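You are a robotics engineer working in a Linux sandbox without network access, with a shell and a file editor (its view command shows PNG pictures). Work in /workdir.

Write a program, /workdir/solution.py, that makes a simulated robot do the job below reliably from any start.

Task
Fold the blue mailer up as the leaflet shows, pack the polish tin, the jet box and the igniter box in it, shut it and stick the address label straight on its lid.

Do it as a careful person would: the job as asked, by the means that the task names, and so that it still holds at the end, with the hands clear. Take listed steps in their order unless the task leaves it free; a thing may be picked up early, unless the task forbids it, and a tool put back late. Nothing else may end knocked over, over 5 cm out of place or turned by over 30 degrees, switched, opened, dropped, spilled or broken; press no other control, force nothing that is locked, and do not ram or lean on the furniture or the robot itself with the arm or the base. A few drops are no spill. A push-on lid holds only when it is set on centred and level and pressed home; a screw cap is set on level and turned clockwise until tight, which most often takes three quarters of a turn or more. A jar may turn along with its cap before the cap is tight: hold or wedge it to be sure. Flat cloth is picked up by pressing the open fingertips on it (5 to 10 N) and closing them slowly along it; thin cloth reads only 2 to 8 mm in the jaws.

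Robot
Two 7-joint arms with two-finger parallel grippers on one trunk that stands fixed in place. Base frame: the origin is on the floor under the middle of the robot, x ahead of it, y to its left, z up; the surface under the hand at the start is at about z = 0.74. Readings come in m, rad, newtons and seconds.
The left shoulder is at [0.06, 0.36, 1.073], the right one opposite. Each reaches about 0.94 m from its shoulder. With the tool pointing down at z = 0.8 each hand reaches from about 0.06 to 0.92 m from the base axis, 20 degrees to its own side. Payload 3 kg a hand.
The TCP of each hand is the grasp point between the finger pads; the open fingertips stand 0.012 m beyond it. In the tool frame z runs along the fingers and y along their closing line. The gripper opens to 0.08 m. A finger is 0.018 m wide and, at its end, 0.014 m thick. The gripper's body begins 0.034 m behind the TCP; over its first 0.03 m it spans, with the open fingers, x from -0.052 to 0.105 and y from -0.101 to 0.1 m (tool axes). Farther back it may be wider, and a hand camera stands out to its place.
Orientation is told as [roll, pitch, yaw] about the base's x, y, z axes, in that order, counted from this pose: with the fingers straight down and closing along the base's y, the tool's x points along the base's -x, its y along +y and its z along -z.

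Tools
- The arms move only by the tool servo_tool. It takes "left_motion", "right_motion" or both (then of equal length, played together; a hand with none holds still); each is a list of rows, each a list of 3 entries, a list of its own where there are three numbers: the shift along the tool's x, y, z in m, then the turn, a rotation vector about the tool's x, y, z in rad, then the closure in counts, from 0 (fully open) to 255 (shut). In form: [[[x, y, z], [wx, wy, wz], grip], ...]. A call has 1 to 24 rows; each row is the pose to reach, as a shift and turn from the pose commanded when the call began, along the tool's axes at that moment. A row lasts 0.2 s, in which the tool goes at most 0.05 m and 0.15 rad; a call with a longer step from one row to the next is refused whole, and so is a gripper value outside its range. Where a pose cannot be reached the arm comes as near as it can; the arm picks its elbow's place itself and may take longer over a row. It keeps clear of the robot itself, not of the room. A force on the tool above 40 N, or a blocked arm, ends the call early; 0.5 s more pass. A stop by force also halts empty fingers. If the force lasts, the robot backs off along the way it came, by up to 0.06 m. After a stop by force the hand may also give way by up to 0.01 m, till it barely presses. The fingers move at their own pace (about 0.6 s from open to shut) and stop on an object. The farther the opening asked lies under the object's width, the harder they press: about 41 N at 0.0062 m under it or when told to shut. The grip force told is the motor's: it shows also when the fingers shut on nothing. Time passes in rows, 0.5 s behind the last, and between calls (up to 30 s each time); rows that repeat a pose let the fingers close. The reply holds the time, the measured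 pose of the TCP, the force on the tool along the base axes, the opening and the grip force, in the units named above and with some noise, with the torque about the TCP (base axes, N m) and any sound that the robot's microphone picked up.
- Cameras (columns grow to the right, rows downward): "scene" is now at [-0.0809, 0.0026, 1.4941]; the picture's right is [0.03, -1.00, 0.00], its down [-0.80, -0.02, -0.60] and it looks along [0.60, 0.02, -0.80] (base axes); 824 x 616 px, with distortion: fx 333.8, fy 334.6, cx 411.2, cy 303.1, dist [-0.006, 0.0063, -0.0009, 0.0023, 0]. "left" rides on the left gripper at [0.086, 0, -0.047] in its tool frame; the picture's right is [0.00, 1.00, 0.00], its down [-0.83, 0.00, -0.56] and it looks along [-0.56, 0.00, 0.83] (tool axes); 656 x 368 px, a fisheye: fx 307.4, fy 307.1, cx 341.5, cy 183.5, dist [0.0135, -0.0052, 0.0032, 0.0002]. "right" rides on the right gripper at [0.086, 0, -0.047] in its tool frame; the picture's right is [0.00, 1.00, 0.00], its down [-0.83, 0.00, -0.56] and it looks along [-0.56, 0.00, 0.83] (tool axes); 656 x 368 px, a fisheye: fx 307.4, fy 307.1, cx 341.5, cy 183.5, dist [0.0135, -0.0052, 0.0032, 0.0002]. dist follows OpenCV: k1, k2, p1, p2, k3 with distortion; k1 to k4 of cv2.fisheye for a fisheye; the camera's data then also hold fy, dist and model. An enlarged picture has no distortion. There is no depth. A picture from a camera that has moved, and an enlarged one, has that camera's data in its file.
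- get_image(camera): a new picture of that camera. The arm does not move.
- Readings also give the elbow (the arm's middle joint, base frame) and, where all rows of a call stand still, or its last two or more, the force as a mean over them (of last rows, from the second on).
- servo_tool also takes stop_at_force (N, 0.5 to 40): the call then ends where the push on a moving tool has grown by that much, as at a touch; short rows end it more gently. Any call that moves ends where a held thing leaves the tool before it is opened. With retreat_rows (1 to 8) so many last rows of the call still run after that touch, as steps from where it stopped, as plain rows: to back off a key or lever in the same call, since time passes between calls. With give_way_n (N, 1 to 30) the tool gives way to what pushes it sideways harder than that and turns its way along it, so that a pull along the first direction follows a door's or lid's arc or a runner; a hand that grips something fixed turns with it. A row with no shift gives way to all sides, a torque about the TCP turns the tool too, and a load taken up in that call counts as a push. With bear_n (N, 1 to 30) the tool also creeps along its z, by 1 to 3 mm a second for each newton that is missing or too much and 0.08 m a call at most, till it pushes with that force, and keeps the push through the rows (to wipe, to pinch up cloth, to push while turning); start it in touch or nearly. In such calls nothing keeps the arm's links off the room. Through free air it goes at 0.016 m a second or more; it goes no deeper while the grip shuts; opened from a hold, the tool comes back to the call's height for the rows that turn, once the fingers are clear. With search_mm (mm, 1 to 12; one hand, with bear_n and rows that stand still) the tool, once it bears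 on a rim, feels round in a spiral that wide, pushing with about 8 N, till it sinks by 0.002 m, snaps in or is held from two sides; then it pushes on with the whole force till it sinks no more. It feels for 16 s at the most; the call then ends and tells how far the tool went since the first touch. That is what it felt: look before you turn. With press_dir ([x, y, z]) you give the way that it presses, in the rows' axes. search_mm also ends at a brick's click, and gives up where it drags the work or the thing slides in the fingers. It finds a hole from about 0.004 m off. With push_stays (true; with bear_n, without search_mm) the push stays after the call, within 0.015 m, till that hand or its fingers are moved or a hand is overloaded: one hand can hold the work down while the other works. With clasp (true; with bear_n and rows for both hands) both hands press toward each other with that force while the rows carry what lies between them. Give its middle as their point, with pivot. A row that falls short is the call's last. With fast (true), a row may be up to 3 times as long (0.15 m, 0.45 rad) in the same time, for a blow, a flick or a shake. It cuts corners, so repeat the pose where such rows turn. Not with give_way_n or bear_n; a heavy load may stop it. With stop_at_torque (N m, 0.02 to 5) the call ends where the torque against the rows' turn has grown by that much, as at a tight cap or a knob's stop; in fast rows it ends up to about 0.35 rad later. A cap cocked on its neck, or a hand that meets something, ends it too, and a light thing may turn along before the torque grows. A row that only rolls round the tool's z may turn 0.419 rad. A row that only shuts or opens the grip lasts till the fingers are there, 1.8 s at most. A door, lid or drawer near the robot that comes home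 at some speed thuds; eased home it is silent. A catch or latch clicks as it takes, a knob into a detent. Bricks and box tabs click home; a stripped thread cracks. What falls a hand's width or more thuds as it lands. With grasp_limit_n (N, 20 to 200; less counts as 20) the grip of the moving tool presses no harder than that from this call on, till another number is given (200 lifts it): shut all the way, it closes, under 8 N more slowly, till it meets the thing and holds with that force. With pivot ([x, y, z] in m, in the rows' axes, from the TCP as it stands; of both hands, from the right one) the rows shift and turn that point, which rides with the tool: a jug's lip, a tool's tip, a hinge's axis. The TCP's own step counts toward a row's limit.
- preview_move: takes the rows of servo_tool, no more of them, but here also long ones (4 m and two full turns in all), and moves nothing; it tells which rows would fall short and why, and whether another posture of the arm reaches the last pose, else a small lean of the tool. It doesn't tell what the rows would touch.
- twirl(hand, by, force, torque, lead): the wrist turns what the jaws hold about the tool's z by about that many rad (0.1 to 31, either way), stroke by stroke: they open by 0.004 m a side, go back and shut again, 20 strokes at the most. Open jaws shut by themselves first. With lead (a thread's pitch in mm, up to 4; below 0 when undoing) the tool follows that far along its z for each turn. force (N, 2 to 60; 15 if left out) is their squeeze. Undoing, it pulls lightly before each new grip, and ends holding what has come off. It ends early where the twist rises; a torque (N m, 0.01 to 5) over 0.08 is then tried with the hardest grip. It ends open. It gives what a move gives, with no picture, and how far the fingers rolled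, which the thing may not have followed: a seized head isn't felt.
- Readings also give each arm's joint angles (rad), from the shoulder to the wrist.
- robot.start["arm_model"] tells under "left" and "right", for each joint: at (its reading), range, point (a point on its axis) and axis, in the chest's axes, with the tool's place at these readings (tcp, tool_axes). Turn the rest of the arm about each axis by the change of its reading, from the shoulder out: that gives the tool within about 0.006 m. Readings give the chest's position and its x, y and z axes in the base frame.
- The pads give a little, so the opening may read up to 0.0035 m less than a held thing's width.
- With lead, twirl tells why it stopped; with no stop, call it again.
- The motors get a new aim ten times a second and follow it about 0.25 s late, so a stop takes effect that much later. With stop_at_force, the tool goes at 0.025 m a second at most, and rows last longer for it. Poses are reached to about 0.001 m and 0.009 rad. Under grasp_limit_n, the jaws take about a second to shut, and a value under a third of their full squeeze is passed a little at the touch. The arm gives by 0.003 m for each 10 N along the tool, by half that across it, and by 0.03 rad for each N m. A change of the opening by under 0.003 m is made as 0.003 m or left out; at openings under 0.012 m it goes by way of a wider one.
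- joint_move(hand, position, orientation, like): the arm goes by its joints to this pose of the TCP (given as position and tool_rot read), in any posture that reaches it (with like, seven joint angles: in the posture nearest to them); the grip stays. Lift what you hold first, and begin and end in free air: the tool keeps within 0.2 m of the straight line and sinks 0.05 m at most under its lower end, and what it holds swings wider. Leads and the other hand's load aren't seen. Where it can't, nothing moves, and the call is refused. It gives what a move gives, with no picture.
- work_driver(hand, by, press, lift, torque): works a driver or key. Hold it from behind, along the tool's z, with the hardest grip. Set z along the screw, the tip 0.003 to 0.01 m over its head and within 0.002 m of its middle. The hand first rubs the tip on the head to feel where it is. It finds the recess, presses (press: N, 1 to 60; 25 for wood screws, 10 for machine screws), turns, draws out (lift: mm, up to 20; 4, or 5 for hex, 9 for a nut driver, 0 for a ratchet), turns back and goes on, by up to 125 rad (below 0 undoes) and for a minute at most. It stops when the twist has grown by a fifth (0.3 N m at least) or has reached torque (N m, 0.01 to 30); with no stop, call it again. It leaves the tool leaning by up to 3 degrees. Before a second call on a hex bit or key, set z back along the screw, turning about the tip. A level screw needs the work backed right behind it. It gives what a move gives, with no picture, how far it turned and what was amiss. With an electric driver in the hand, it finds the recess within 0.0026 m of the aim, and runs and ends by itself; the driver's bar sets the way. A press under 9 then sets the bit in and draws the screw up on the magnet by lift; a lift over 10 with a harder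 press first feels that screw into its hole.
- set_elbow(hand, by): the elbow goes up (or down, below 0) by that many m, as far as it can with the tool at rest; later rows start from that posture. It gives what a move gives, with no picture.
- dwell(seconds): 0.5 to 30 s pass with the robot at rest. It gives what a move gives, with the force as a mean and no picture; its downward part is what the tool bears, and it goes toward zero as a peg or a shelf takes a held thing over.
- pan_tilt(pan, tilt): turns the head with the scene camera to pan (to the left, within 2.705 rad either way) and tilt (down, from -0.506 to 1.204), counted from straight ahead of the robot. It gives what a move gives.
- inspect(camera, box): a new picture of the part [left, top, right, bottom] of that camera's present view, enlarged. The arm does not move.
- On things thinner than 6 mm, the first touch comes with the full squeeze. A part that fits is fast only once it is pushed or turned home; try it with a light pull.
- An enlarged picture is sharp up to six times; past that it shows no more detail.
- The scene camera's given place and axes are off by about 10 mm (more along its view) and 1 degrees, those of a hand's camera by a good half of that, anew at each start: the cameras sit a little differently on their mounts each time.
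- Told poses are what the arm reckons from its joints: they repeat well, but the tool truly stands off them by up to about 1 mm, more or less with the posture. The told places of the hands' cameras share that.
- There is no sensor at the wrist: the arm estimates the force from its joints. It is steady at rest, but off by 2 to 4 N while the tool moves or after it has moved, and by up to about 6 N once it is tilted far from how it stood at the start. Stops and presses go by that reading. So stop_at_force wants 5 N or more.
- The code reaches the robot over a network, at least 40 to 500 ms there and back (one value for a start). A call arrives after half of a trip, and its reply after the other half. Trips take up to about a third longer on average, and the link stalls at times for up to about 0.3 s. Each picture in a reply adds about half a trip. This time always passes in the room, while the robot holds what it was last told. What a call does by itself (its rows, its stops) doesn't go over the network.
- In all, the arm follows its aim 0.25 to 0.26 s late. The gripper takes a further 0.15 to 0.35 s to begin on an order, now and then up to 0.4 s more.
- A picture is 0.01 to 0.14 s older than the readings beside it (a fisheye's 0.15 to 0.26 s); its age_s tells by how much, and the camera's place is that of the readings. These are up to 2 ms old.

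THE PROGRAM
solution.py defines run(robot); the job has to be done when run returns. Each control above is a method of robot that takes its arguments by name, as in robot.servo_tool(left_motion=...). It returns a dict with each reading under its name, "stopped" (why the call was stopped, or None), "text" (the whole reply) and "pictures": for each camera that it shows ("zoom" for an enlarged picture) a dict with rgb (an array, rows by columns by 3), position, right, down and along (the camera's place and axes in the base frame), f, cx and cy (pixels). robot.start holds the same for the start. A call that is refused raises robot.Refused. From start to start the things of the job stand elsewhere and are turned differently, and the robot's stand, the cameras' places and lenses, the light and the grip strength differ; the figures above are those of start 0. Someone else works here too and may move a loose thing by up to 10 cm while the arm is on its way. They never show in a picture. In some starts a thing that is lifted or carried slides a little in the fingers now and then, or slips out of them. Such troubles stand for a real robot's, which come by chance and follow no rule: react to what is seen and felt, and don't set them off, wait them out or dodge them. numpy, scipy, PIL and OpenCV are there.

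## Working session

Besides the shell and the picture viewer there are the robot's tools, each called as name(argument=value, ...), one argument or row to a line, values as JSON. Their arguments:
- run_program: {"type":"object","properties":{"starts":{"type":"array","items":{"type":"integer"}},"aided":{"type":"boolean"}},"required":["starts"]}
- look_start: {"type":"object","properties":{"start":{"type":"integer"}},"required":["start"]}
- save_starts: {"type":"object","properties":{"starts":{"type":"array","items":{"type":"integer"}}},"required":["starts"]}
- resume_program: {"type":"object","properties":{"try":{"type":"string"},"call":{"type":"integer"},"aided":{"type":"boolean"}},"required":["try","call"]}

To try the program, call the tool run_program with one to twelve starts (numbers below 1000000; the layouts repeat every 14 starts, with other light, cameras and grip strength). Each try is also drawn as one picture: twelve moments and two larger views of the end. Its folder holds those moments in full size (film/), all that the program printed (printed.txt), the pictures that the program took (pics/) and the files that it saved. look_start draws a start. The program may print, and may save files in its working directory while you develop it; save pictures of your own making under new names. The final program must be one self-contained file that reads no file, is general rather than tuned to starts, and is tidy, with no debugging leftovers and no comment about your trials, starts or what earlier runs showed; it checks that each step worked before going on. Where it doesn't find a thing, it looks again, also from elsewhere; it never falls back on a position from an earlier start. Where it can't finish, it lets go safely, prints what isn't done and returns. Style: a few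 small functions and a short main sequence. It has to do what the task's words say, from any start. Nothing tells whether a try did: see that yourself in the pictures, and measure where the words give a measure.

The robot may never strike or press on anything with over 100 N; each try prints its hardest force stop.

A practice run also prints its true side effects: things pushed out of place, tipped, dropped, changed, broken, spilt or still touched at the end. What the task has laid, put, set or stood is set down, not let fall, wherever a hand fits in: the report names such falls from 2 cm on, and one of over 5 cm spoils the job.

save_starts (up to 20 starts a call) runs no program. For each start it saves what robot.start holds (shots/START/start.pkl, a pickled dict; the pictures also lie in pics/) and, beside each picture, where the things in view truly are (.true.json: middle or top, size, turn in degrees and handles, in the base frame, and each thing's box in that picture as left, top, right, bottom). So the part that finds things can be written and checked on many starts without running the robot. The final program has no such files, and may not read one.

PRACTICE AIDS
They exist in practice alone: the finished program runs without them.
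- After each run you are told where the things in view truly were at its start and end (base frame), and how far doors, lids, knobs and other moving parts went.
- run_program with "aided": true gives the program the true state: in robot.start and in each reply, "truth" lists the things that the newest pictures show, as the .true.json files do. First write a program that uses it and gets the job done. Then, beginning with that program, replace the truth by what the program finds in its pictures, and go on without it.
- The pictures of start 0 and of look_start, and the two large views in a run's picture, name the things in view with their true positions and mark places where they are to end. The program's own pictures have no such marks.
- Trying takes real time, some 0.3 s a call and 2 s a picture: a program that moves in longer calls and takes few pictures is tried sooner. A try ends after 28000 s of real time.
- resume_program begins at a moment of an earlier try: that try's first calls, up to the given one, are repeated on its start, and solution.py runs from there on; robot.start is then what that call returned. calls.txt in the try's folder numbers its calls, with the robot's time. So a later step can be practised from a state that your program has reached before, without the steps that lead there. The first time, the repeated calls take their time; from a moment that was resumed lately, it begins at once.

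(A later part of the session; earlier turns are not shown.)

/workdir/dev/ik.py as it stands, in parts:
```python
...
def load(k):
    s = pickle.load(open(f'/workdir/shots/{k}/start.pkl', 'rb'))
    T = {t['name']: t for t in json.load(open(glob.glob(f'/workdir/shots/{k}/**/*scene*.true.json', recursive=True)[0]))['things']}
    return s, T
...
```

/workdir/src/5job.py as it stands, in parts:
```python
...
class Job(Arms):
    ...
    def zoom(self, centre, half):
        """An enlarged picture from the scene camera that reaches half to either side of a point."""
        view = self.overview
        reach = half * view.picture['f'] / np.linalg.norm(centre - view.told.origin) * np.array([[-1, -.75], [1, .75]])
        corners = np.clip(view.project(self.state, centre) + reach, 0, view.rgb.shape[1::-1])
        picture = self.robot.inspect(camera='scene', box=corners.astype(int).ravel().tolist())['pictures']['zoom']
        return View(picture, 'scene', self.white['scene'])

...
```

run_program(
  starts=[45,46,47,48,49,50,51,52],
  aided=true,
)

```text
start 45: the program ran to its end; ended at 784 s after 395 calls; force stops 0; side effects: none; picture: runs/130_start45/film.png
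truly, at the start (base frame, m): blue mailer middle [0.466, -0.048, 0.741], turned -91.0 degrees; polish tin middle [0.626, 0.303, 0.757], turned -100.0 degrees; blue mailer inside top [0.47, -0.049, 0.743], turned -91.0 degrees; jet box middle [0.435, 0.309, 0.757], turned 17.0 degrees; igniter box middle [0.547, 0.316, 0.757], turned -104.0 degrees; address label middle [0.534, -0.364, 0.815], turned -124.0 degrees; blue mailer left inner wall middle [0.469, 0.151, 0.741], turned to 0.0 degrees (shut 90.0, open 0.0); blue mailer left wall top middle [0.469, 0.116, 0.741], turned to 0.0 degrees (shut 90.0, open 0.0); spares board middle [0.555, 0.315, 0.744], turned -100.0 degrees; blue mailer left outer wall middle [0.468, 0.082, 0.741], turned to 0.0 degrees (shut 90.0, open 0.0); blue mailer right lid wing middle [0.649, -0.162, 0.741], turned to 0.0 degrees (shut 90.0, open 0.0); blue mailer left back ear middle [0.56, 0.072, 0.741], turned to 0.0 degrees (shut 90.0, open 0.0); blue mailer left front ear middle [0.376, 0.076, 0.741], turned to -0.0 degrees (shut 90.0, open 0.0); blue mailer right back ear middle [0.555, -0.173, 0.741], turned to 0.0 degrees (shut 90.0, open 0.0); blue mailer lid middle [0.65, -0.052, 0.741], turned to -0.0 degrees (shut 90.0, open 0.0); label feeder middle [0.563, -0.384, 0.777], turned -124.0 degrees
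truly, at the end (base frame, m): blue mailer middle [0.493, 0.001, 0.741], turned -88.0 degrees; polish tin middle [0.492, 0.043, 0.751], turned -68.0 degrees; blue mailer inside top [0.497, 0.001, 0.743], turned -88.0 degrees; jet box middle [0.493, -0.047, 0.751], turned 1.0 degrees; igniter box middle [0.495, -0.004, 0.751], turned 2.0 degrees; address label middle [0.496, -0.018, 0.804], turned -88.0 degrees; label feeder middle [0.563, -0.384, 0.777], turned -124.0 degrees; spares board middle [0.555, 0.315, 0.744], turned -100.0 degrees; blue mailer left wall top middle [0.49, 0.096, 0.805], turned to 87.0 degrees (shut 90.0, open 0.0); blue mailer right wall top middle [0.496, -0.094, 0.805], turned to 88.6 degrees (shut 90.0, open 0.0); blue mailer left outer wall middle [0.49, 0.099, 0.773], turned to 89.6 degrees (shut 90.0, open 0.0); blue mailer right front ear middle [0.462, -0.095, 0.772], turned to 89.5 degrees (shut 90.0, open 0.0); blue mailer right outer wall middle [0.497, -0.098, 0.773], turned to 89.6 degrees (shut 90.0, open 0.0); blue mailer left front ear middle [0.456, 0.095, 0.772], turned to 89.5 degrees (shut 90.0, open 0.0); blue mailer left inner wall middle [0.49, 0.092, 0.774], turned to 92.3 degrees (shut 90.0, open 0.0); blue mailer right inner wall middle [0.496, -0.091, 0.774], turned to 90.8 degrees (shut 90.0, open 0.0)
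truly, parts that move: blue mailer left inner wall turns from 90 (shut) to 0 (open) degrees: 0 at the start, 0 to 110.5 on the way, 92.3 at the end; blue mailer left wall top turns from 90 (shut) to 0 (open) degrees: 0 at the start, -0.4 to 93.3 on the way, 87 at the end; blue mailer left outer wall turns from 90 (shut) to 0 (open) degrees: 0 at the start, -0.2 to 90.4 on the way, 89.6 at the end; blue mailer right lid wing turns from 90 (shut) to 0 (open) degrees: 0 at the start, 0 to 172 on the way, 103.1 at the end; blue mailer left back ear turns from 90 (shut) to 0 (open) degrees: 0 at the start, 0 to 171.2 on the way, 89.5 at the end; blue mailer left front ear turns from 90 (shut) to 0 (open) degrees: -0 at the start, -36.3 to 167.8 on the way, 89.5 at the end; blue mailer right back ear turns from 90 (shut) to 0 (open) degrees: 0 at the start, 0 to 172 on the way, 89.6 at the end; blue mailer lid turns from 90 (shut) to 0 (open) degrees: -0 at the start, -0.6 to 91.5 on the way, 91.5 at the end

 #0@0 (465 -48 -1)  #1@18   FW33; #2@37 (495 0 1)  FW51 BW27; #3@63   BW62; #4@77   BW44 RBE91; #5@92   BW44 LBE93;
 #6@107   LFE-14 RFE-15 FW86; #7@121   FW86 LFE91; #8@137   FW86 RFE92; #9@152   BW90; #10@181 (486 28 -1) ;   BW90; #11@219 (493 0 2) ;  ;
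 #12@256  ; #13@280  ; #14@303 #15@304  ; #16@321  ; #17@348 label [  25. -366.   76.] -36.3 err [-0.3  0.8  1.7] -0.2  ; label [  1. -18.  68.] -0.0 err [-0.9  0.8  3.9] -0.1The mailer is folded, packed, shut and labelled.

start 46: the program ran to its end; ended at 791 s after 396 calls; force stops 0; side effects: none; picture: runs/130_start46/film.png
truly, at the start (base frame, m): blue mailer middle [0.522, 0.085, 0.742], turned -100.0 degrees; polish tin middle [0.49, 0.332, 0.754], turned -135.0 degrees; blue mailer inside top [0.526, 0.084, 0.743], turned -100.0 degrees; jet box middle [0.473, 0.443, 0.757], turned -179.0 degrees; igniter box middle [0.573, 0.413, 0.757], turned -99.0 degrees; address label middle [0.587, -0.231, 0.815], turned -127.0 degrees; blue mailer left front ear middle [0.452, 0.221, 0.741], turned to -0.0 degrees (shut 90.0, open 0.0); blue mailer left inner wall middle [0.555, 0.281, 0.741], turned to 0.0 degrees (shut 90.0, open 0.0); blue mailer left wall top middle [0.549, 0.247, 0.742], turned to -0.0 degrees (shut 90.0, open 0.0); blue mailer left outer wall middle [0.544, 0.213, 0.742], turned to -0.0 degrees (shut 90.0, open 0.0); spares board middle [0.581, 0.413, 0.744], turned -95.0 degrees; blue mailer front wall middle [0.43, 0.1, 0.741], turned to 0.0 degrees (shut 90.0, open 0.0); blue mailer left back ear middle [0.633, 0.19, 0.742], turned to 0.0 degrees (shut 90.0, open 0.0); blue mailer right back ear middle [0.591, -0.051, 0.742], turned to -0.0 degrees (shut 90.0, open 0.0); blue mailer right outer wall middle [0.5, -0.043, 0.742], turned to 0.0 degrees (shut 90.0, open 0.0); blue mailer right wall top middle [0.494, -0.078, 0.742], turned to 0.0 degrees (shut 90.0, open 0.0)
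truly, at the end (base frame, m): blue mailer middle [0.496, 0.085, 0.741], turned -87.0 degrees; polish tin middle [0.49, 0.126, 0.751], turned -171.0 degrees; blue mailer inside top [0.5, 0.085, 0.743], turned -87.0 degrees; jet box middle [0.494, 0.038, 0.751], turned -178.0 degrees; igniter box middle [0.489, 0.078, 0.751], turned 2.0 degrees; address label middle [0.497, 0.064, 0.804], turned -86.0 degrees; blue mailer left wall top middle [0.491, 0.18, 0.805], turned to 90.1 degrees (shut 90.0, open 0.0); spares board middle [0.581, 0.413, 0.744], turned -95.0 degrees; blue mailer left outer wall middle [0.491, 0.184, 0.773], turned to 89.6 degrees (shut 90.0, open 0.0); label feeder middle [0.615, -0.253, 0.777], turned -126.0 degrees; blue mailer left front ear middle [0.457, 0.178, 0.772], turned to 89.5 degrees (shut 90.0, open 0.0); blue mailer left lid wing middle [0.492, 0.17, 0.779], turned to 95.1 degrees (shut 90.0, open 0.0); blue mailer left inner wall middle [0.491, 0.176, 0.773], turned to 89.2 degrees (shut 90.0, open 0.0); blue mailer lid middle [0.496, 0.085, 0.802], turned to 91.5 degrees (shut 90.0, open 0.0); blue mailer front wall middle [0.434, 0.082, 0.773], turned to 89.4 degrees (shut 90.0, open 0.0); blue mailer tuck flap middle [0.437, 0.082, 0.772], turned to 88.1 degrees (shut 90.0, open 0.0)
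truly, parts that move: blue mailer left front ear turns from 90 (shut) to 0 (open) degrees: -0 at the start, -42.2 to 168.2 on the way, 89.5 at the end; blue mailer left inner wall turns from 90 (shut) to 0 (open) degrees: 0 at the start, -0.1 to 108.6 on the way, 89.2 at the end; blue mailer left wall top turns from 90 (shut) to 0 (open) degrees: -0 at the start, -0.4 to 96.3 on the way, 90.1 at the end; blue mailer left outer wall turns from 90 (shut) to 0 (open) degrees: -0 at the start, -0.1 to 90.4 on the way, 89.6 at the end; blue mailer front wall turns from 90 (shut) to 0 (open) degrees: 0 at the start, 0 to 152.4 on the way, 89.4 at the end; blue mailer left back ear turns from 90 (shut) to 0 (open) degrees: 0 at the start, -0.2 to 171.6 on the way, 89.6 at the end; blue mailer right back ear turns from 90 (shut) to 0 (open) degrees: -0 at the start, -0.2 to 171 on the way, 89.6 at the end; blue mailer right outer wall turns from 90 (shut) to 0 (open) degrees: 0 at the start, -0.2 to 90.4 on the way, 89.6 at the end

 #0@0 (523 85 -10)  #1@18   FW32; #2@37 (478 56 1)  FW50 BW27; #3@63   BW62; #4@77   BW44 RBE91; #5@92   BW44 LBE91;
 #6@107   LFE-18 RFE-18 FW87; #7@121   FW87 LFE91; #8@137   FW85 RFE91; #9@152  ERR 2.3 -0.3 z-1.0 y-0.3  BW90; #10@182   BW90; #11@208 (492 0 2) ;  STOP 230 ['pick:928', 'pack:952'] row 8 (left hand): the force on th
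  STOP 238 ['put_in:945', 'pack:953'] row 17 (left hand): the force on t
  ;
 #12@246  ; #13@270  ; #14@293 (492 84 4) ; #15@306  ; #16@323  ; #17@349 label [  76. -320.   76.] -39.1 err [ 0.5 -0.1  0.4] 0.3  ; label [ -1. -21.  68.] 0.7 err [0.4 0.1 3.2] -0.7The mailer is folded, packed, shut and labelled.

start 47: the program ran to its end; ended at 765 s after 393 calls; force stops 0; side effects: none; picture: runs/130_start47/film.png
truly, at the start (base frame, m): blue mailer middle [0.423, 0.025, 0.741], turned -96.0 degrees; polish tin middle [0.56, 0.352, 0.757], turned -97.0 degrees; blue mailer inside top [0.427, 0.024, 0.743], turned -96.0 degrees; jet box middle [0.377, 0.367, 0.757], turned 27.0 degrees; igniter box middle [0.481, 0.362, 0.757], turned -101.0 degrees; address label middle [0.508, -0.302, 0.815], turned -103.0 degrees; blue mailer right lid wing middle [0.595, -0.106, 0.741], turned to 0.0 degrees (shut 90.0, open 0.0); blue mailer right back ear middle [0.5, -0.107, 0.741], turned to 0.0 degrees (shut 90.0, open 0.0); spares board middle [0.489, 0.361, 0.744], turned -97.0 degrees; blue mailer lid middle [0.606, 0.004, 0.741], turned to -0.0 degrees (shut 90.0, open 0.0); blue mailer back wall middle [0.515, 0.014, 0.741], turned to -0.0 degrees (shut 90.0, open 0.0); blue mailer tuck flap middle [0.693, -0.006, 0.741], turned to -0.0 degrees (shut 90.0, open 0.0); label feeder middle [0.542, -0.31, 0.777], turned -103.0 degrees; blue mailer left inner wall middle [0.445, 0.223, 0.741], turned to 0.0 degrees (shut 90.0, open 0.0); blue mailer right outer wall middle [0.408, -0.104, 0.741], turned to 0.0 degrees (shut 90.0, open 0.0); blue mailer right wall top middle [0.404, -0.139, 0.741], turned to 0.0 degrees (shut 90.0, open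 0.0)
truly, at the end (base frame, m): blue mailer middle [0.498, 0.001, 0.741], turned -88.0 degrees; polish tin middle [0.496, 0.043, 0.751], turned -67.0 degrees; blue mailer inside top [0.502, 0.001, 0.743], turned -88.0 degrees; jet box middle [0.498, -0.046, 0.751], turned 2.0 degrees; igniter box middle [0.499, -0.003, 0.751], turned 1.0 degrees; address label middle [0.501, -0.022, 0.804], turned -90.0 degrees; label feeder middle [0.542, -0.31, 0.777], turned -103.0 degrees; spares board middle [0.489, 0.361, 0.744], turned -97.0 degrees; blue mailer left wall top middle [0.495, 0.096, 0.805], turned to 89.1 degrees (shut 90.0, open 0.0); blue mailer right wall top middle [0.5, -0.094, 0.805], turned to 89.6 degrees (shut 90.0, open 0.0); blue mailer left outer wall middle [0.495, 0.099, 0.773], turned to 89.6 degrees (shut 90.0, open 0.0); blue mailer left front ear middle [0.461, 0.095, 0.772], turned to 89.5 degrees (shut 90.0, open 0.0); blue mailer right front ear middle [0.466, -0.095, 0.772], turned to 89.5 degrees (shut 90.0, open 0.0); blue mailer right outer wall middle [0.5, -0.098, 0.773], turned to 89.6 degrees (shut 90.0, open 0.0); blue mailer left inner wall middle [0.495, 0.092, 0.774], turned to 90.2 degrees (shut 90.0, open 0.0); blue mailer left lid wing middle [0.496, 0.085, 0.779], turned to 95.6 degrees (shut 90.0, open 0.0)
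truly, parts that move: blue mailer right lid wing turns from 90 (shut) to 0 (open) degrees: 0 at the start, 0 to 172 on the way, 103.2 at the end; blue mailer right back ear turns from 90 (shut) to 0 (open) degrees: 0 at the start, -0.2 to 171.3 on the way, 89.6 at the end; blue mailer lid turns from 90 (shut) to 0 (open) degrees: -0 at the start, -0.9 to 91.5 on the way, 91.5 at the end; blue mailer back wall turns from 90 (shut) to 0 (open) degrees: -0 at the start, -0 to 91.2 on the way, 90.7 at the end; blue mailer tuck flap turns from 90 (shut) to 0 (open) degrees: -0 at the start, -1.4 to 104.1 on the way, 88.1 at the end; blue mailer left inner wall turns from 90 (shut) to 0 (open) degrees: 0 at the start, 0 to 109 on the way, 90.2 at the end; blue mailer right outer wall turns from 90 (shut) to 0 (open) degrees: 0 at the start, 0 to 90.4 on the way, 89.6 at the end; blue mailer right wall top turns from 90 (shut) to 0 (open) degrees: 0 at the start, -0.8 to 99.4 on the way, 89.6 at the end

 #0@0 (423 25 -6)  #1@19   FW33; #2@38 (476 47 -6)  FW51 BW26; #3@64   BW62; #4@78   BW44 RBE90; #5@93   BW43 LBE93;
 #6@108   LFE-14 RFE-15 FW86; force 33 at 116 overfold_front:736
 #7@122   FW85 LFE91; #8@138   FW85 RFE91; #9@153   BW90; #10@182 (479 10 -5) ;   BW90; #11@218 (493 0 2) ;  ;
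 #12@255  ; #13@278  ; #14@301 #15@302  ; #16@319 (499 1 2) ; #17@346 label [   0. -301.   77.] -14.2 err [-0.1  1.6  1.9] 0.5  ; label [  1. -21.  68.] -1.8 err [-0.2  1.5  4.1] -0.2The mailer is folded, packed, shut and labelled.

start 48: the program ran to its end; ended at 841 s after 394 calls; force stops 0; side effects: none; picture: runs/130_start48/film.png
truly, at the start (base frame, m): blue mailer middle [0.565, 0.017, 0.741], turned -89.0 degrees; polish tin middle [0.521, 0.289, 0.748], turned -174.0 degrees; blue mailer inside top [0.569, 0.017, 0.743], turned -89.0 degrees; jet box middle [0.571, 0.414, 0.757], turned 56.0 degrees; igniter box middle [0.651, 0.38, 0.757], turned -105.0 degrees; address label middle [0.644, -0.388, 0.815], turned -70.0 degrees; blue mailer right front ear middle [0.475, -0.107, 0.741], turned to -0.0 degrees (shut 90.0, open 0.0); blue mailer front wall middle [0.473, 0.015, 0.741], turned to 0.0 degrees (shut 90.0, open 0.0); blue mailer right outer wall middle [0.567, -0.113, 0.741], turned to 0.0 degrees (shut 90.0, open 0.0); blue mailer right wall top middle [0.567, -0.148, 0.741], turned to 0.0 degrees (shut 90.0, open 0.0); blue mailer left front ear middle [0.472, 0.138, 0.741], turned to -0.0 degrees (shut 90.0, open 0.0); blue mailer right inner wall middle [0.568, -0.183, 0.741], turned to 0.0 degrees (shut 90.0, open 0.0); spares board middle [0.659, 0.378, 0.744], turned -101.0 degrees; blue mailer left inner wall middle [0.563, 0.216, 0.741], turned to 0.0 degrees (shut 90.0, open 0.0); blue mailer left wall top middle [0.563, 0.181, 0.741], turned to 0.0 degrees (shut 90.0, open 0.0); blue mailer left outer wall middle [0.564, 0.147, 0.741], turned to 0.0 degrees (shut 90.0, open 0.0)
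truly, at the end (base frame, m): blue mailer middle [0.503, 0.001, 0.741], turned -87.0 degrees; polish tin middle [0.502, 0.045, 0.751], turned -142.0 degrees; blue mailer inside top [0.507, 0.001, 0.743], turned -87.0 degrees; jet box middle [0.506, -0.044, 0.751], turned -176.0 degrees; igniter box middle [0.501, -0.003, 0.751], turned 3.0 degrees; address label middle [0.498, -0.019, 0.804], turned -86.0 degrees; label feeder middle [0.677, -0.376, 0.777], turned -70.0 degrees; spares board middle [0.659, 0.378, 0.744], turned -100.0 degrees; blue mailer left wall top middle [0.497, 0.096, 0.805], turned to 88.3 degrees (shut 90.0, open 0.0); blue mailer right wall top middle [0.508, -0.094, 0.805], turned to 87.4 degrees (shut 90.0, open 0.0); blue mailer left outer wall middle [0.497, 0.099, 0.773], turned to 89.6 degrees (shut 90.0, open 0.0); blue mailer left front ear middle [0.463, 0.094, 0.772], turned to 89.5 degrees (shut 90.0, open 0.0); blue mailer right front ear middle [0.474, -0.096, 0.772], turned to 89.5 degrees (shut 90.0, open 0.0); blue mailer left inner wall middle [0.498, 0.092, 0.774], turned to 91.0 degrees (shut 90.0, open 0.0); blue mailer right outer wall middle [0.508, -0.097, 0.773], turned to 89.6 degrees (shut 90.0, open 0.0); blue mailer left lid wing middle [0.499, 0.085, 0.779], turned to 96.7 degrees (shut 90.0, open 0.0)
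truly, parts that move: blue mailer right front ear turns from 90 (shut) to 0 (open) degrees: -0 at the start, -31.5 to 170.5 on the way, 89.5 at the end; blue mailer front wall turns from 90 (shut) to 0 (open) degrees: 0 at the start, 0 to 149.5 on the way, 89.4 at the end; blue mailer right outer wall turns from 90 (shut) to 0 (open) degrees: 0 at the start, 0 to 90.4 on the way, 89.6 at the end; blue mailer right wall top turns from 90 (shut) to 0 (open) degrees: 0 at the start, -0.8 to 98.7 on the way, 87.4 at the end; blue mailer left front ear turns from 90 (shut) to 0 (open) degrees: -0 at the start, -31.5 to 167.2 on the way, 89.5 at the end; blue mailer right inner wall turns from 90 (shut) to 0 (open) degrees: 0 at the start, 0 to 109.7 on the way, 91.9 at the end; blue mailer left inner wall turns from 90 (shut) to 0 (open) degrees: 0 at the start, 0 to 109.6 on the way, 91 at the end; blue mailer left wall top turns from 90 (shut) to 0 (open) degrees: 0 at the start, -0.4 to 94.4 on the way, 88.3 at the end

 #0@0 (566 18 1)  #1@19 (571 18 2)  FW33; #2@38 (512 -5 0)  FW50 BW26; #3@64   BW62; #4@78   BW44 RBE93; #5@93   BW44 LBE92;
 #6@108   LFE-13 RFE-13 FW86; #7@122   FW86 LFE91; #8@138   FW84 RFE93; #9@153   BW90; #10@189   BW90; #11@216 (502 1 2) ;  ;
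 #12@253  ; #13@277  ; #14@300 #15@301  ; #16@318  ; #17@346 label [ 119. -396.   77.] 16.6 err [-0.   1.9  2.7] -0.3  ; label [ -7. -20.  68.] 0.5 err [-0.7  1.2  4.2] -0.4The mailer is folded, packed, shut and labelled.

start 49: the program ran to its end; ended at 948 s after 399 calls; force stops 0; side effects: none; picture: runs/130_start49/film.png
truly, at the start (base frame, m): blue mailer middle [0.442, 0.02, 0.741], turned -90.0 degrees; polish tin middle [0.58, 0.407, 0.757], turned -80.0 degrees; blue mailer inside top [0.446, 0.02, 0.743], turned -90.0 degrees; jet box middle [0.391, 0.414, 0.757], turned 53.0 degrees; igniter box middle [0.501, 0.394, 0.757], turned -84.0 degrees; address label middle [0.51, -0.362, 0.815], turned -75.0 degrees; spares board middle [0.509, 0.395, 0.744], turned -80.0 degrees; blue mailer right lid wing middle [0.627, -0.09, 0.741], turned to 0.0 degrees (shut 90.0, open 0.0); blue mailer right back ear middle [0.534, -0.102, 0.741], turned to 0.0 degrees (shut 90.0, open 0.0); blue mailer left inner wall middle [0.442, 0.219, 0.741], turned to 0.0 degrees (shut 90.0, open 0.0); blue mailer tuck flap middle [0.714, 0.02, 0.741], turned to -0.0 degrees (shut 90.0, open 0.0); blue mailer lid middle [0.626, 0.02, 0.741], turned to -0.0 degrees (shut 90.0, open 0.0); mailer leaflet middle [0.919, -0.013, 0.873], turned -94.0 degrees; blue mailer left wall top middle [0.442, 0.185, 0.741], turned to 0.0 degrees (shut 90.0, open 0.0); label feeder middle [0.544, -0.353, 0.777], turned -75.0 degrees; blue mailer back wall middle [0.535, 0.02, 0.741], turned to -0.0 degrees (shut 90.0, open 0.0)
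truly, at the end (base frame, m): blue mailer middle [0.489, 0.0, 0.741], turned -88.0 degrees; polish tin middle [0.488, 0.041, 0.751], turned -48.0 degrees; blue mailer inside top [0.493, 0.0, 0.743], turned -88.0 degrees; jet box middle [0.487, -0.048, 0.751], turned -178.0 degrees; igniter box middle [0.49, -0.007, 0.751], turned 2.0 degrees; address label middle [0.492, -0.02, 0.804], turned -88.0 degrees; label feeder middle [0.544, -0.353, 0.777], turned -75.0 degrees; spares board middle [0.509, 0.395, 0.744], turned -80.0 degrees; blue mailer right wall top middle [0.492, -0.095, 0.805], turned to 88.2 degrees (shut 90.0, open 0.0); blue mailer left wall top middle [0.486, 0.095, 0.805], turned to 88.1 degrees (shut 90.0, open 0.0); blue mailer right outer wall middle [0.492, -0.099, 0.773], turned to 89.6 degrees (shut 90.0, open 0.0); blue mailer right front ear middle [0.458, -0.096, 0.772], turned to 89.5 degrees (shut 90.0, open 0.0); blue mailer left outer wall middle [0.486, 0.098, 0.773], turned to 89.6 degrees (shut 90.0, open 0.0); blue mailer left front ear middle [0.451, 0.094, 0.772], turned to 89.5 degrees (shut 90.0, open 0.0); blue mailer right inner wall middle [0.492, -0.092, 0.774], turned to 91.2 degrees (shut 90.0, open 0.0); blue mailer left inner wall middle [0.486, 0.091, 0.774], turned to 91.2 degrees (shut 90.0, open 0.0)
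truly, parts that move: blue mailer right lid wing turns from 90 (shut) to 0 (open) degrees: 0 at the start, 0 to 172 on the way, 103.1 at the end; blue mailer right back ear turns from 90 (shut) to 0 (open) degrees: 0 at the start, -0.3 to 171.7 on the way, 89.6 at the end; blue mailer left inner wall turns from 90 (shut) to 0 (open) degrees: 0 at the start, 0 to 107.3 on the way, 91.2 at the end; blue mailer tuck flap turns from 90 (shut) to 0 (open) degrees: -0 at the start, -1.3 to 113.2 on the way, 88.1 at the end; blue mailer lid turns from 90 (shut) to 0 (open) degrees: -0 at the start, -0.6 to 91.5 on the way, 91.5 at the end; blue mailer left wall top turns from 90 (shut) to 0 (open) degrees: 0 at the start, -0.4 to 98.7 on the way, 88.1 at the end; blue mailer back wall turns from 90 (shut) to 0 (open) degrees: -0 at the start, -0 to 91.2 on the way, 90.7 at the end; blue mailer right inner wall turns from 90 (shut) to 0 (open) degrees: 0 at the start, 0 to 108 on the way, 91.2 at the end

 #0@0 (442 20 0)  #1@18   FW34; #2@37 (497 6 3)  FW51 BW27; #3@64   BW64; #4@78   BW46 RBE93; #5@93   BW46 LBE92;
 #6@108   LFE-16 RFE-16 FW87; #7@122   FW87 LFE92; #8@138   FW86 RFE94; #9@153   BW89; #10@184 (482 40 -3) ;   BW90; #11@220 (493 -1 2) ;  ;
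 #12@257  ; #13@282  ; #14@305 #15@306  ; #16@323  ; #17@352 label [   6. -362.   76.] 13.0 err [-0.1 -0.6  1.8] 0.2  ; label [  0. -19.  67.] -0.0 err [-0.6 -0.1  3.6] 0.1The mailer is folded, packed, shut and labelled.

start 50: the program ran to its end; ended at 785 s after 399 calls; force stops 0; side effects: none; picture: runs/130_start50/film.png
truly, at the start (base frame, m): blue mailer middle [0.366, -0.165, 0.741], turned -91.0 degrees; polish tin middle [0.499, 0.216, 0.757], turned -106.0 degrees; blue mailer inside top [0.37, -0.165, 0.743], turned -91.0 degrees; jet box middle [0.342, 0.302, 0.757], turned -25.0 degrees; igniter box middle [0.422, 0.238, 0.757], turned -110.0 degrees; address label middle [0.43, -0.508, 0.815], turned -104.0 degrees; blue mailer right back ear middle [0.456, -0.289, 0.741], turned to 0.0 degrees (shut 90.0, open 0.0); blue mailer right lid wing middle [0.55, -0.278, 0.741], turned to 0.0 degrees (shut 90.0, open 0.0); blue mailer right outer wall middle [0.364, -0.295, 0.741], turned to 0.0 degrees (shut 90.0, open 0.0); blue mailer back wall middle [0.459, -0.166, 0.741], turned to -0.0 degrees (shut 90.0, open 0.0); blue mailer right wall top middle [0.363, -0.33, 0.741], turned to 0.0 degrees (shut 90.0, open 0.0); blue mailer right inner wall middle [0.363, -0.364, 0.741], turned to 0.0 degrees (shut 90.0, open 0.0); blue mailer lid middle [0.55, -0.168, 0.741], turned to -0.0 degrees (shut 90.0, open 0.0); blue mailer right front ear middle [0.272, -0.286, 0.741], turned to -0.0 degrees (shut 90.0, open 0.0); label feeder middle [0.465, -0.517, 0.777], turned -104.0 degrees; blue mailer tuck flap middle [0.638, -0.169, 0.741], turned to -0.0 degrees (shut 90.0, open 0.0)
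truly, at the end (base frame, m): blue mailer middle [0.498, 0.003, 0.741], turned -89.0 degrees; polish tin middle [0.495, 0.044, 0.751], turned -75.0 degrees; blue mailer inside top [0.502, 0.003, 0.743], turned -89.0 degrees; jet box middle [0.498, -0.046, 0.751], turned 3.0 degrees; igniter box middle [0.493, -0.004, 0.751], turned 1.0 degrees; address label middle [0.501, -0.018, 0.804], turned -89.0 degrees; label feeder middle [0.465, -0.517, 0.777], turned -104.0 degrees; spares board middle [0.43, 0.236, 0.744], turned -106.0 degrees; blue mailer left wall top middle [0.496, 0.098, 0.805], turned to 88.2 degrees (shut 90.0, open 0.0); blue mailer right wall top middle [0.5, -0.092, 0.805], turned to 89.0 degrees (shut 90.0, open 0.0); blue mailer left outer wall middle [0.496, 0.101, 0.773], turned to 89.6 degrees (shut 90.0, open 0.0); blue mailer left front ear middle [0.462, 0.097, 0.772], turned to 89.5 degrees (shut 90.0, open 0.0); blue mailer left inner wall middle [0.496, 0.094, 0.774], turned to 91.1 degrees (shut 90.0, open 0.0); blue mailer right front ear middle [0.466, -0.093, 0.772], turned to 89.5 degrees (shut 90.0, open 0.0); blue mailer right outer wall middle [0.5, -0.096, 0.773], turned to 89.6 degrees (shut 90.0, open 0.0); blue mailer left lid wing middle [0.497, 0.088, 0.779], turned to 95.3 degrees (shut 90.0, open 0.0)
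truly, parts that move: blue mailer right back ear turns from 90 (shut) to 0 (open) degrees: 0 at the start, -0.3 to 171.4 on the way, 89.5 at the end; blue mailer right lid wing turns from 90 (shut) to 0 (open) degrees: 0 at the start, 0 to 172 on the way, 103.2 at the end; blue mailer right outer wall turns from 90 (shut) to 0 (open) degrees: 0 at the start, -0.1 to 90.1 on the way, 89.6 at the end; blue mailer back wall turns from 90 (shut) to 0 (open) degrees: -0 at the start, -0 to 91.2 on the way, 90.7 at the end; blue mailer right wall top turns from 90 (shut) to 0 (open) degrees: 0 at the start, -0.9 to 97.8 on the way, 89 at the end; blue mailer right inner wall turns from 90 (shut) to 0 (open) degrees: 0 at the start, 0 to 103.1 on the way, 90.4 at the end; blue mailer lid turns from 90 (shut) to 0 (open) degrees: -0 at the start, -0.7 to 91.5 on the way, 91.5 at the end; blue mailer right front ear turns from 90 (shut) to 0 (open) degrees: -0 at the start, -27.4 to 170.5 on the way, 89.5 at the end

 #0@0 (365 -165 -1)  #1@18   FW33; #2@37 (459 -104 0)  FW51 BW26; #3@65   BW62; #4@79   BW44 RBE90; #5@95   BW43 LBE84;
 #6@110   LFE-10 RFE-10 FW85; #7@124   FW85 LFE91; #8@139   FW85 RFE94; #9@154   BW90; #10@188 (489 -31 1) ;   BW90; #11@223  ;
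 #12@248  STOP 264 ['put_in:945', 'pack:953'] row 17 (left hand): the force on t
  ; #13@272  ; #14@295 (494 0 2) ; #15@308  ; #16@325  ; #17@352 label [ -79. -508.   77.] -15.2 err [-0.5  0.8  1.9] -0.2  ; label [  2. -21.  68.] -1.0 err [0.1 0.1 4.2] -0.8The mailer is folded, packed, shut and labelled.

start 51: the program ran to its end; ended at 732 s after 374 calls; force stops 0; side effects: none; picture: runs/130_start51/film.png
truly, at the start (base frame, m): blue mailer middle [0.528, 0.004, 0.741], turned -93.0 degrees; polish tin middle [0.679, 0.362, 0.757], turned -76.0 degrees; blue mailer inside top [0.532, 0.003, 0.743], turned -93.0 degrees; jet box middle [0.482, 0.276, 0.755], turned -127.0 degrees; igniter box middle [0.602, 0.343, 0.757], turned -80.0 degrees; address label middle [0.58, -0.412, 0.815], turned -75.0 degrees; blue mailer right back ear middle [0.613, -0.123, 0.741], turned to 0.0 degrees (shut 90.0, open 0.0); blue mailer right outer wall middle [0.521, -0.126, 0.741], turned to 0.0 degrees (shut 90.0, open 0.0); spares board middle [0.609, 0.345, 0.744], turned -76.0 degrees; blue mailer right wall top middle [0.519, -0.161, 0.741], turned to 0.0 degrees (shut 90.0, open 0.0); blue mailer right inner wall middle [0.517, -0.195, 0.741], turned to 0.0 degrees (shut 90.0, open 0.0); blue mailer right lid wing middle [0.707, -0.116, 0.741], turned to 0.0 degrees (shut 90.0, open 0.0); blue mailer back wall middle [0.621, -0.001, 0.741], turned to -0.0 degrees (shut 90.0, open 0.0); blue mailer right front ear middle [0.43, -0.114, 0.741], turned to -0.0 degrees (shut 90.0, open 0.0); blue mailer lid middle [0.712, -0.006, 0.741], turned to -0.0 degrees (shut 90.0, open 0.0); blue mailer left inner wall middle [0.538, 0.202, 0.741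], turned to 0.0 degrees (shut 90.0, open 0.0)
truly, at the end (base frame, m): blue mailer middle [0.508, 0.003, 0.741], turned -89.0 degrees; polish tin middle [0.507, 0.043, 0.751], turned -46.0 degrees; blue mailer inside top [0.512, 0.003, 0.743], turned -89.0 degrees; jet box middle [0.508, -0.044, 0.751], turned -1.0 degrees; igniter box middle [0.503, -0.004, 0.751], turned -1.0 degrees; address label middle [0.511, -0.016, 0.804], turned -90.0 degrees; label feeder middle [0.614, -0.403, 0.777], turned -75.0 degrees; spares board middle [0.609, 0.345, 0.744], turned -76.0 degrees; blue mailer left wall top middle [0.506, 0.098, 0.805], turned to 89.8 degrees (shut 90.0, open 0.0); blue mailer right wall top middle [0.509, -0.092, 0.805], turned to 89.0 degrees (shut 90.0, open 0.0); blue mailer left outer wall middle [0.506, 0.101, 0.773], turned to 89.6 degrees (shut 90.0, open 0.0); blue mailer left front ear middle [0.472, 0.097, 0.772], turned to 89.5 degrees (shut 90.0, open 0.0); blue mailer right front ear middle [0.475, -0.093, 0.772], turned to 89.5 degrees (shut 90.0, open 0.0); blue mailer right outer wall middle [0.509, -0.096, 0.773], turned to 89.6 degrees (shut 90.0, open 0.0); blue mailer left inner wall middle [0.506, 0.094, 0.774], turned to 89.5 degrees (shut 90.0, open 0.0); blue mailer left lid wing middle [0.507, 0.088, 0.779], turned to 95.3 degrees (shut 90.0, open 0.0)
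truly, parts that move: blue mailer right back ear turns from 90 (shut) to 0 (open) degrees: 0 at the start, -0.3 to 171.6 on the way, 89.6 at the end; blue mailer right outer wall turns from 90 (shut) to 0 (open) degrees: 0 at the start, 0 to 90.2 on the way, 89.6 at the end; blue mailer right wall top turns from 90 (shut) to 0 (open) degrees: 0 at the start, -0.9 to 98.4 on the way, 89 at the end; blue mailer right inner wall turns from 90 (shut) to 0 (open) degrees: 0 at the start, 0 to 107.8 on the way, 90.4 at the end; blue mailer right lid wing turns from 90 (shut) to 0 (open) degrees: 0 at the start, 0 to 172 on the way, 103.1 at the end; blue mailer back wall turns from 90 (shut) to 0 (open) degrees: -0 at the start, -0 to 91.2 on the way, 90.7 at the end; blue mailer right front ear turns from 90 (shut) to 0 (open) degrees: -0 at the start, -39.3 to 169.4 on the way, 89.5 at the end; blue mailer lid turns from 90 (shut) to 0 (open) degrees: -0 at the start, -0.8 to 91.5 on the way, 91.5 at the end

 #0@0 (528 3 -3)  #1@18   FW32; #2@37 (495 -1 3)  FW51 BW27; #3@64   BW63; #4@78   BW45 RBE90; #5@94   BW45 LBE90;
 #6@109   LFE-16 RFE-16 FW87; #7@123   FW86 LFE91; #8@138   FW86 RFE90; #9@152   BW89; #10@187   BW90; #11@210  ;
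 #12@235  ; #13@259  ; #14@282 #15@283  ; #16@300 (509 3 1) ; #17@327 label [  64. -417.   78.] 13.5 err [ 0.2 -0.6  3.5] -0.5  ; label [  0. -19.  68.] -0.5 err [-1.6 -1.3  3.8] 0.3The mailer is folded, packed, shut and labelled.

start 52: the program ran to its end; ended at 919 s after 409 calls; force stops 0; side effects: none; picture: runs/130_start52/film.png
truly, at the start (base frame, m): blue mailer middle [0.418, 0.077, 0.741], turned -91.0 degrees; polish tin middle [0.56, 0.431, 0.757], turned -85.0 degrees; blue mailer inside top [0.422, 0.077, 0.743], turned -91.0 degrees; jet box middle [0.376, 0.385, 0.757], turned -150.0 degrees; igniter box middle [0.48, 0.424, 0.757], turned -89.0 degrees; address label middle [0.504, -0.324, 0.815], turned -58.0 degrees; blue mailer back wall middle [0.511, 0.076, 0.741], turned to -0.0 degrees (shut 90.0, open 0.0); blue mailer right back ear middle [0.508, -0.046, 0.741], turned to 0.0 degrees (shut 90.0, open 0.0); blue mailer right outer wall middle [0.416, -0.053, 0.741], turned to 0.0 degrees (shut 90.0, open 0.0); blue mailer right wall top middle [0.416, -0.088, 0.741], turned to 0.0 degrees (shut 90.0, open 0.0); blue mailer right lid wing middle [0.602, -0.035, 0.741], turned to 0.0 degrees (shut 90.0, open 0.0); blue mailer lid middle [0.602, 0.075, 0.741], turned to -0.0 degrees (shut 90.0, open 0.0); spares board middle [0.488, 0.425, 0.744], turned -85.0 degrees; blue mailer right inner wall middle [0.416, -0.122, 0.741], turned to 0.0 degrees (shut 90.0, open 0.0); blue mailer front wall middle [0.325, 0.078, 0.741], turned to 0.0 degrees (shut 90.0, open 0.0); blue mailer right front ear middle [0.325, -0.045, 0.741], turned to -0.0 degrees (shut 90.0, open 0.0)
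truly, at the end (base frame, m): blue mailer middle [0.499, 0.038, 0.741], turned -88.0 degrees; polish tin middle [0.497, 0.078, 0.751], turned -54.0 degrees; blue mailer inside top [0.503, 0.038, 0.743], turned -88.0 degrees; jet box middle [0.502, -0.01, 0.751], turned -177.0 degrees; igniter box middle [0.497, 0.033, 0.751], turned 1.0 degrees; address label middle [0.498, 0.018, 0.804], turned -86.0 degrees; label feeder middle [0.534, -0.305, 0.777], turned -58.0 degrees; spares board middle [0.488, 0.425, 0.744], turned -85.0 degrees; blue mailer left wall top middle [0.495, 0.133, 0.805], turned to 87.5 degrees (shut 90.0, open 0.0); blue mailer left outer wall middle [0.495, 0.136, 0.773], turned to 89.6 degrees (shut 90.0, open 0.0); blue mailer left front ear middle [0.46, 0.131, 0.772], turned to 89.5 degrees (shut 90.0, open 0.0); blue mailer left inner wall middle [0.495, 0.129, 0.774], turned to 91.8 degrees (shut 90.0, open 0.0); blue mailer left lid wing middle [0.496, 0.121, 0.779], turned to 97.8 degrees (shut 90.0, open 0.0); blue mailer right wall top middle [0.503, -0.058, 0.805], turned to 89.3 degrees (shut 90.0, open 0.0); blue mailer right front ear middle [0.468, -0.059, 0.772], turned to 89.5 degrees (shut 90.0, open 0.0); blue mailer right outer wall middle [0.503, -0.061, 0.773], turned to 89.6 degrees (shut 90.0, open 0.0)
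truly, parts that move: blue mailer back wall turns from 90 (shut) to 0 (open) degrees: -0 at the start, -0 to 91.2 on the way, 90.7 at the end; blue mailer right back ear turns from 90 (shut) to 0 (open) degrees: 0 at the start, -0.5 to 171.8 on the way, 89.6 at the end; blue mailer right outer wall turns from 90 (shut) to 0 (open) degrees: 0 at the start, 0 to 90.1 on the way, 89.6 at the end; blue mailer right wall top turns from 90 (shut) to 0 (open) degrees: 0 at the start, -0.8 to 98.9 on the way, 89.3 at the end; blue mailer right lid wing turns from 90 (shut) to 0 (open) degrees: 0 at the start, 0 to 172 on the way, 103.2 at the end; blue mailer lid turns from 90 (shut) to 0 (open) degrees: -0 at the start, -0.6 to 91.5 on the way, 91.5 at the end; blue mailer right inner wall turns from 90 (shut) to 0 (open) degrees: 0 at the start, 0 to 103 on the way, 90.1 at the end; blue mailer front wall turns from 90 (shut) to 0 (open) degrees: 0 at the start, 0 to 148.9 on the way, 89.4 at the end

 #0@0 (418 77 -1)  #1@20   FW33; #2@39 (498 72 4)  FW50 BW27; #3@67   BW67; #4@81   BW47 RBE94; #5@97   BW47 LBE94;
 #6@112 (504 72 3)  LFE-12 RFE-12 FW86; #7@126   FW86 LFE92; #8@142   FW84 RFE93; #9@157   BW90; #10@187 (475 11 -6) ;   BW91; #11@222 (493 -1 2) ;  ;
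 #12@259  ; #13@283  ; #14@306 (495 36 3) ; #15@319  ; #16@336  ; #17@362 label [  -8. -360.   76.] 29.9 err [0.4 0.8 0.7] -0.0  ; label [ -3. -19.  67.] 1.0 err [-0.1 -0.   2.9] -0.8The mailer is folded, packed, shut and labelled.
```

```bash
cd /workdir; python3 - <<'E'
import pickle,glob,numpy as np,cv2
for d in sorted(glob.glob('runs/09[2-9]*')+glob.glob('runs/1[0-3]*')):
    try: L=pickle.load(open(d+'/log.pkl','rb'))['calls']
    except Exception: continue
    if not L or L[0]['n']>1: continue
    last={}
    for c in L:
        for k,t in (c.get('truth') or {}).items():
            if k in('polish tin','jet box','igniter box','label feeder','spares board','mailer leaflet','blue mailer'):
                p=np.array(t['centre'][:2])*1000
                if k in last and np.linalg.norm(p-last[k][0])>14:
                    between={w.split(':')[0] for x in L[last[k][1]:c['n']] for w in x['where']}
                    if not (between&{'put_in'} and k!='blue mailer') and not between&{'slide'}: print(d[5:],k,last[k][1],c['n'],c['where'][-1],(p-last[k][0]).round())
                last[k]=(p,c['n'])
f=sorted(glob.glob('runs/130_start52/pics/*_right.png'))[-1]; g=sorted(glob.glob('runs/130_start52/pics/*zoom.png'))[-3]
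cv2.imwrite('a.png',np.hstack([cv2.imread(f),cv2.resize(cv2.imread(g),(490,368))]))
E
```

```text
092_start15 polish tin 253 259 pack:890 [ -22. -150.]
092_start15 polish tin 259 264 pack:895 [  11. -157.]
092_start15 jet box 274 280 pack:890 [ -8. -41.]
092_start15 jet box 280 285 pack:895 [  15. -249.]
092_start15 igniter box 294 300 pack:890 [-89. -88.]
092_start15 igniter box 300 305 pack:895 [  14. -208.]
092_start18 polish tin 248 254 pack:890 [  24. -123.]
092_start18 polish tin 254 259 pack:895 [  12. -158.]
092_start18 jet box 269 275 pack:890 [  12. -238.]
092_start18 jet box 275 280 pack:895 [  14. -249.]
092_start18 igniter box 289 295 pack:890 [ -89. -209.]
092_start18 igniter box 295 300 pack:895 [  12. -207.]
092_start20 blue mailer 155 186 look:1140 [-144.  374.]
092_start20 blue mailer 186 196 look:1140 [-40.  41.]
092_start22 polish tin 249 255 pack:890 [-20. -30.]
092_start22 polish tin 255 260 pack:895 [  11. -158.]
092_start22 jet box 269 275 pack:890 [ 136. -116.]
092_start22 jet box 275 280 pack:895 [  16. -246.]
092_start22 igniter box 289 295 pack:890 [ 57. -53.]
092_start22 igniter box 295 300 pack:895 [  11. -207.]
092_start22 blue mailer 324 351 look:1140 [ 9. 36.]
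092_start22 polish tin 324 351 look:1140 [10. 35.]
092_start22 jet box 324 351 look:1140 [ 2. 35.]
092_start22 igniter box 324 351 look:1140 [ 6. 35.]
098_start14 polish tin 235 241 pack:901 [  96. -154.]
098_start14 polish tin 241 246 pack:906 [  10. -158.]
098_start14 jet box 256 262 pack:901 [  57. -230.]
098_start14 jet box 262 267 pack:906 [  14. -250.]
098_start14 igniter box 276 282 pack:901 [  -7. -188.]
098_start14 igniter box 282 287 pack:906 [  11. -207.]
098_start16 blue mailer 218 245 look:1149 [-19. -13.]
098_start19 polish tin 225 231 pack:901 [ -79. -153.]
098_start19 polish tin 231 236 pack:906 [  10. -158.]
098_start19 jet box 246 252 pack:901 [ 103. -168.]
098_start19 jet box 252 257 pack:906 [  14. -248.]
098_start19 igniter box 265 271 pack:901 [   0. -163.]
098_start19 igniter box 271 276 pack:906 [  12. -206.]
099_start21 polish tin 243 249 pack:909 [ -99. -209.]
099_start21 polish tin 249 255 pack:916 [  11. -160.]
099_start21 jet box 265 271 pack:909 [  85. -217.]
099_start21 jet box 271 277 pack:916 [  15. -245.]
099_start21 igniter box 286 299 look:1161 [68. 14.]
099_start21 igniter box 326 332 pack:909 [ -87. -210.]
099_start21 igniter box 332 338 pack:916 [  13. -205.]
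099_start23 blue mailer 20 41 look:1161 [22.  0.]
099_start23 blue mailer 239 257 look:1161 [-72.  -2.]
099_start24 polish tin 274 280 pack:909 [ -80. -231.]
099_start24 polish tin 280 286 pack:916 [  10. -160.]
099_start24 jet box 296 302 pack:909 [ 104. -187.]
099_start24 jet box 302 308 pack:916 [  14. -245.]
099_start24 igniter box 317 323 pack:909 [  -1. -224.]
099_start24 igniter box 323 329 pack:916 [  11. -206.]
110_start25 polish tin 226 232 pack:913 [-35. -47.]
110_start25 polish tin 232 238 pack:920 [  14. -159.]
110_start25 jet box 248 254 pack:913 [  12. -133.]
110_start25 jet box 254 260 pack:920 [  18. -243.]
110_start25 igniter box 269 275 pack:913 [-108.  -78.]
110_start25 igniter box 275 281 pack:920 [  16. -206.]
110_start27 polish tin 222 228 pack:913 [-195. -206.]
110_start27 polish tin 228 234 pack:920 [   4. -161.]
110_start27 jet box 263 269 pack:913 [ -54. -206.]
110_start27 jet box 269 275 pack:920 [   3. -248.]
110_start27 igniter box 284 290 pack:913 [-118. -186.]
110_start27 igniter box 290 296 pack:920 [   6. -207.]
110_start28 polish tin 238 244 pack:913 [  99. -153.]
110_start28 polish tin 244 250 pack:920 [  10. -160.]
110_start28 jet box 260 266 pack:913 [  61. -229.]
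110_start28 jet box 266 272 pack:920 [  13. -246.]
110_start28 igniter box 281 287 pack:913 [  -2. -186.]
110_start28 igniter box 287 293 pack:920 [  11. -206.]
115_start29 polish tin 223 229 pack:913 [ -19. -127.]
115_start29 polish tin 229 235 pack:920 [  11. -160.]
115_start29 jet box 245 251 pack:913 [ -5. -19.]
115_start29 jet box 251 257 pack:920 [  13. -246.]
115_start29 igniter box 266 272 pack:913 [-85. -66.]
115_start29 igniter box 272 278 pack:920 [  13. -206.]
115_start30 polish tin 224 230 pack:913 [ 50. -37.]
115_start30 polish tin 230 236 pack:920 [  10. -160.]
115_start30 jet box 246 252 pack:913 [  56. -122.]
115_start30 jet box 252 258 pack:920 [  14. -246.]
115_start30 igniter box 267 273 pack:913 [-34. -77.]
115_start30 igniter box 273 279 pack:920 [  12. -206.]
115_start31 polish tin 262 268 pack:913 [-147. -105.]
115_start31 polish tin 268 274 pack:920 [  13. -160.]
115_start31 jet box 284 290 pack:913 [  43. -110.]
115_start31 jet box 290 294 pack:920 [  5. -62.]
115_start32 polish tin 229 235 pack:913 [  17. -126.]
115_start32 polish tin 235 241 pack:920 [   9. -160.]
115_start32 jet box 251 257 pack:913 [   7. -244.]
115_start32 jet box 257 263 pack:920 [  12. -247.]
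115_start32 igniter box 272 278 pack:913 [ -94. -215.]
115_start32 igniter box 278 284 pack:920 [  10. -207.]
115_start33 polish tin 243 256 look:1166 [-30.  -2.]
115_start33 polish tin 263 269 pack:913 [ -51. -151.]
115_start33 polish tin 269 275 pack:920 [  10. -160.]
115_start33 jet box 285 291 pack:913 [ 100. -168.]
115_start33 jet box 291 297 pack:920 [  15. -245.]
115_start33 igniter box 305 311 pack:913 [  -3. -163.]
115_start33 igniter box 311 317 pack:920 [  12. -206.]
115_start34 polish tin 224 230 pack:913 [-25. -90.]
115_start34 polish tin 230 236 pack:920 [   9. -160.]
115_start34 jet box 246 252 pack:913 [ -75. -214.]
115_start34 jet box 252 258 pack:920 [  11. -245.]
115_start34 igniter box 267 273 pack:913 [-153. -179.]
115_start34 igniter box 273 279 pack:920 [   9. -206.]
121_start37 jet box 154 186 fold_side:853 [-70.  30.]
121_start40 blue mailer 65 80 look:1191 [-76.  34.]
121_start40 blue mailer 94 109 look:1191 [-41.  67.]
121_start40 blue mailer 111 123 overfold_back:694 [-114.  -68.]
121_start40 jet box 111 123 overfold_back:694 [ 4. 16.]Traceback (most recent call last):
  File "<stdin>", line 13, in <module>
IndexError: list index out of range
```

View /workdir/a.png

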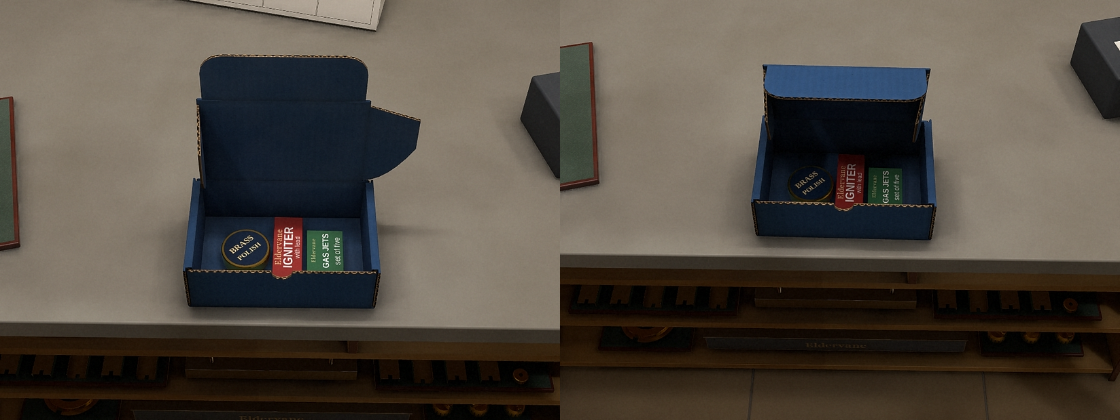

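```bash
cd /workdir; ls runs/130_start52 runs/130_start52/pics | head -30; du -sh runs; df -h . | tail -1; python3 - <<'E'
import glob,cv2,numpy as np
f=sorted(glob.glob('runs/125_start44/pics/*_right.png'))[-1]; g=sorted(glob.glob('runs/125_start44/pics/*zoom.png'))[-3]
cv2.imwrite('a.png',np.hstack([cv2.imread(f),cv2.resize(cv2.imread(g),(490,368))]))
E
```

```text
runs/130_start52:
calls.txt
film
film.png
log.pkl
pics
printed.txt
solution.py

runs/130_start52/pics:
000_left.json
000_left.png
000_right.json
000_right.png
000_scene.json
000_scene.png
003_scene.json
003_scene.png
004_zoom.json
004_zoom.png
006_left.json
006_left.png
009_left.json
009_left.png
011_left.json
011_left.png
017_right.json
017_right.png
020_right.json
020_right.png
3.5G	runs
/dev/vda        252G  4.9G   77G   6% /
```

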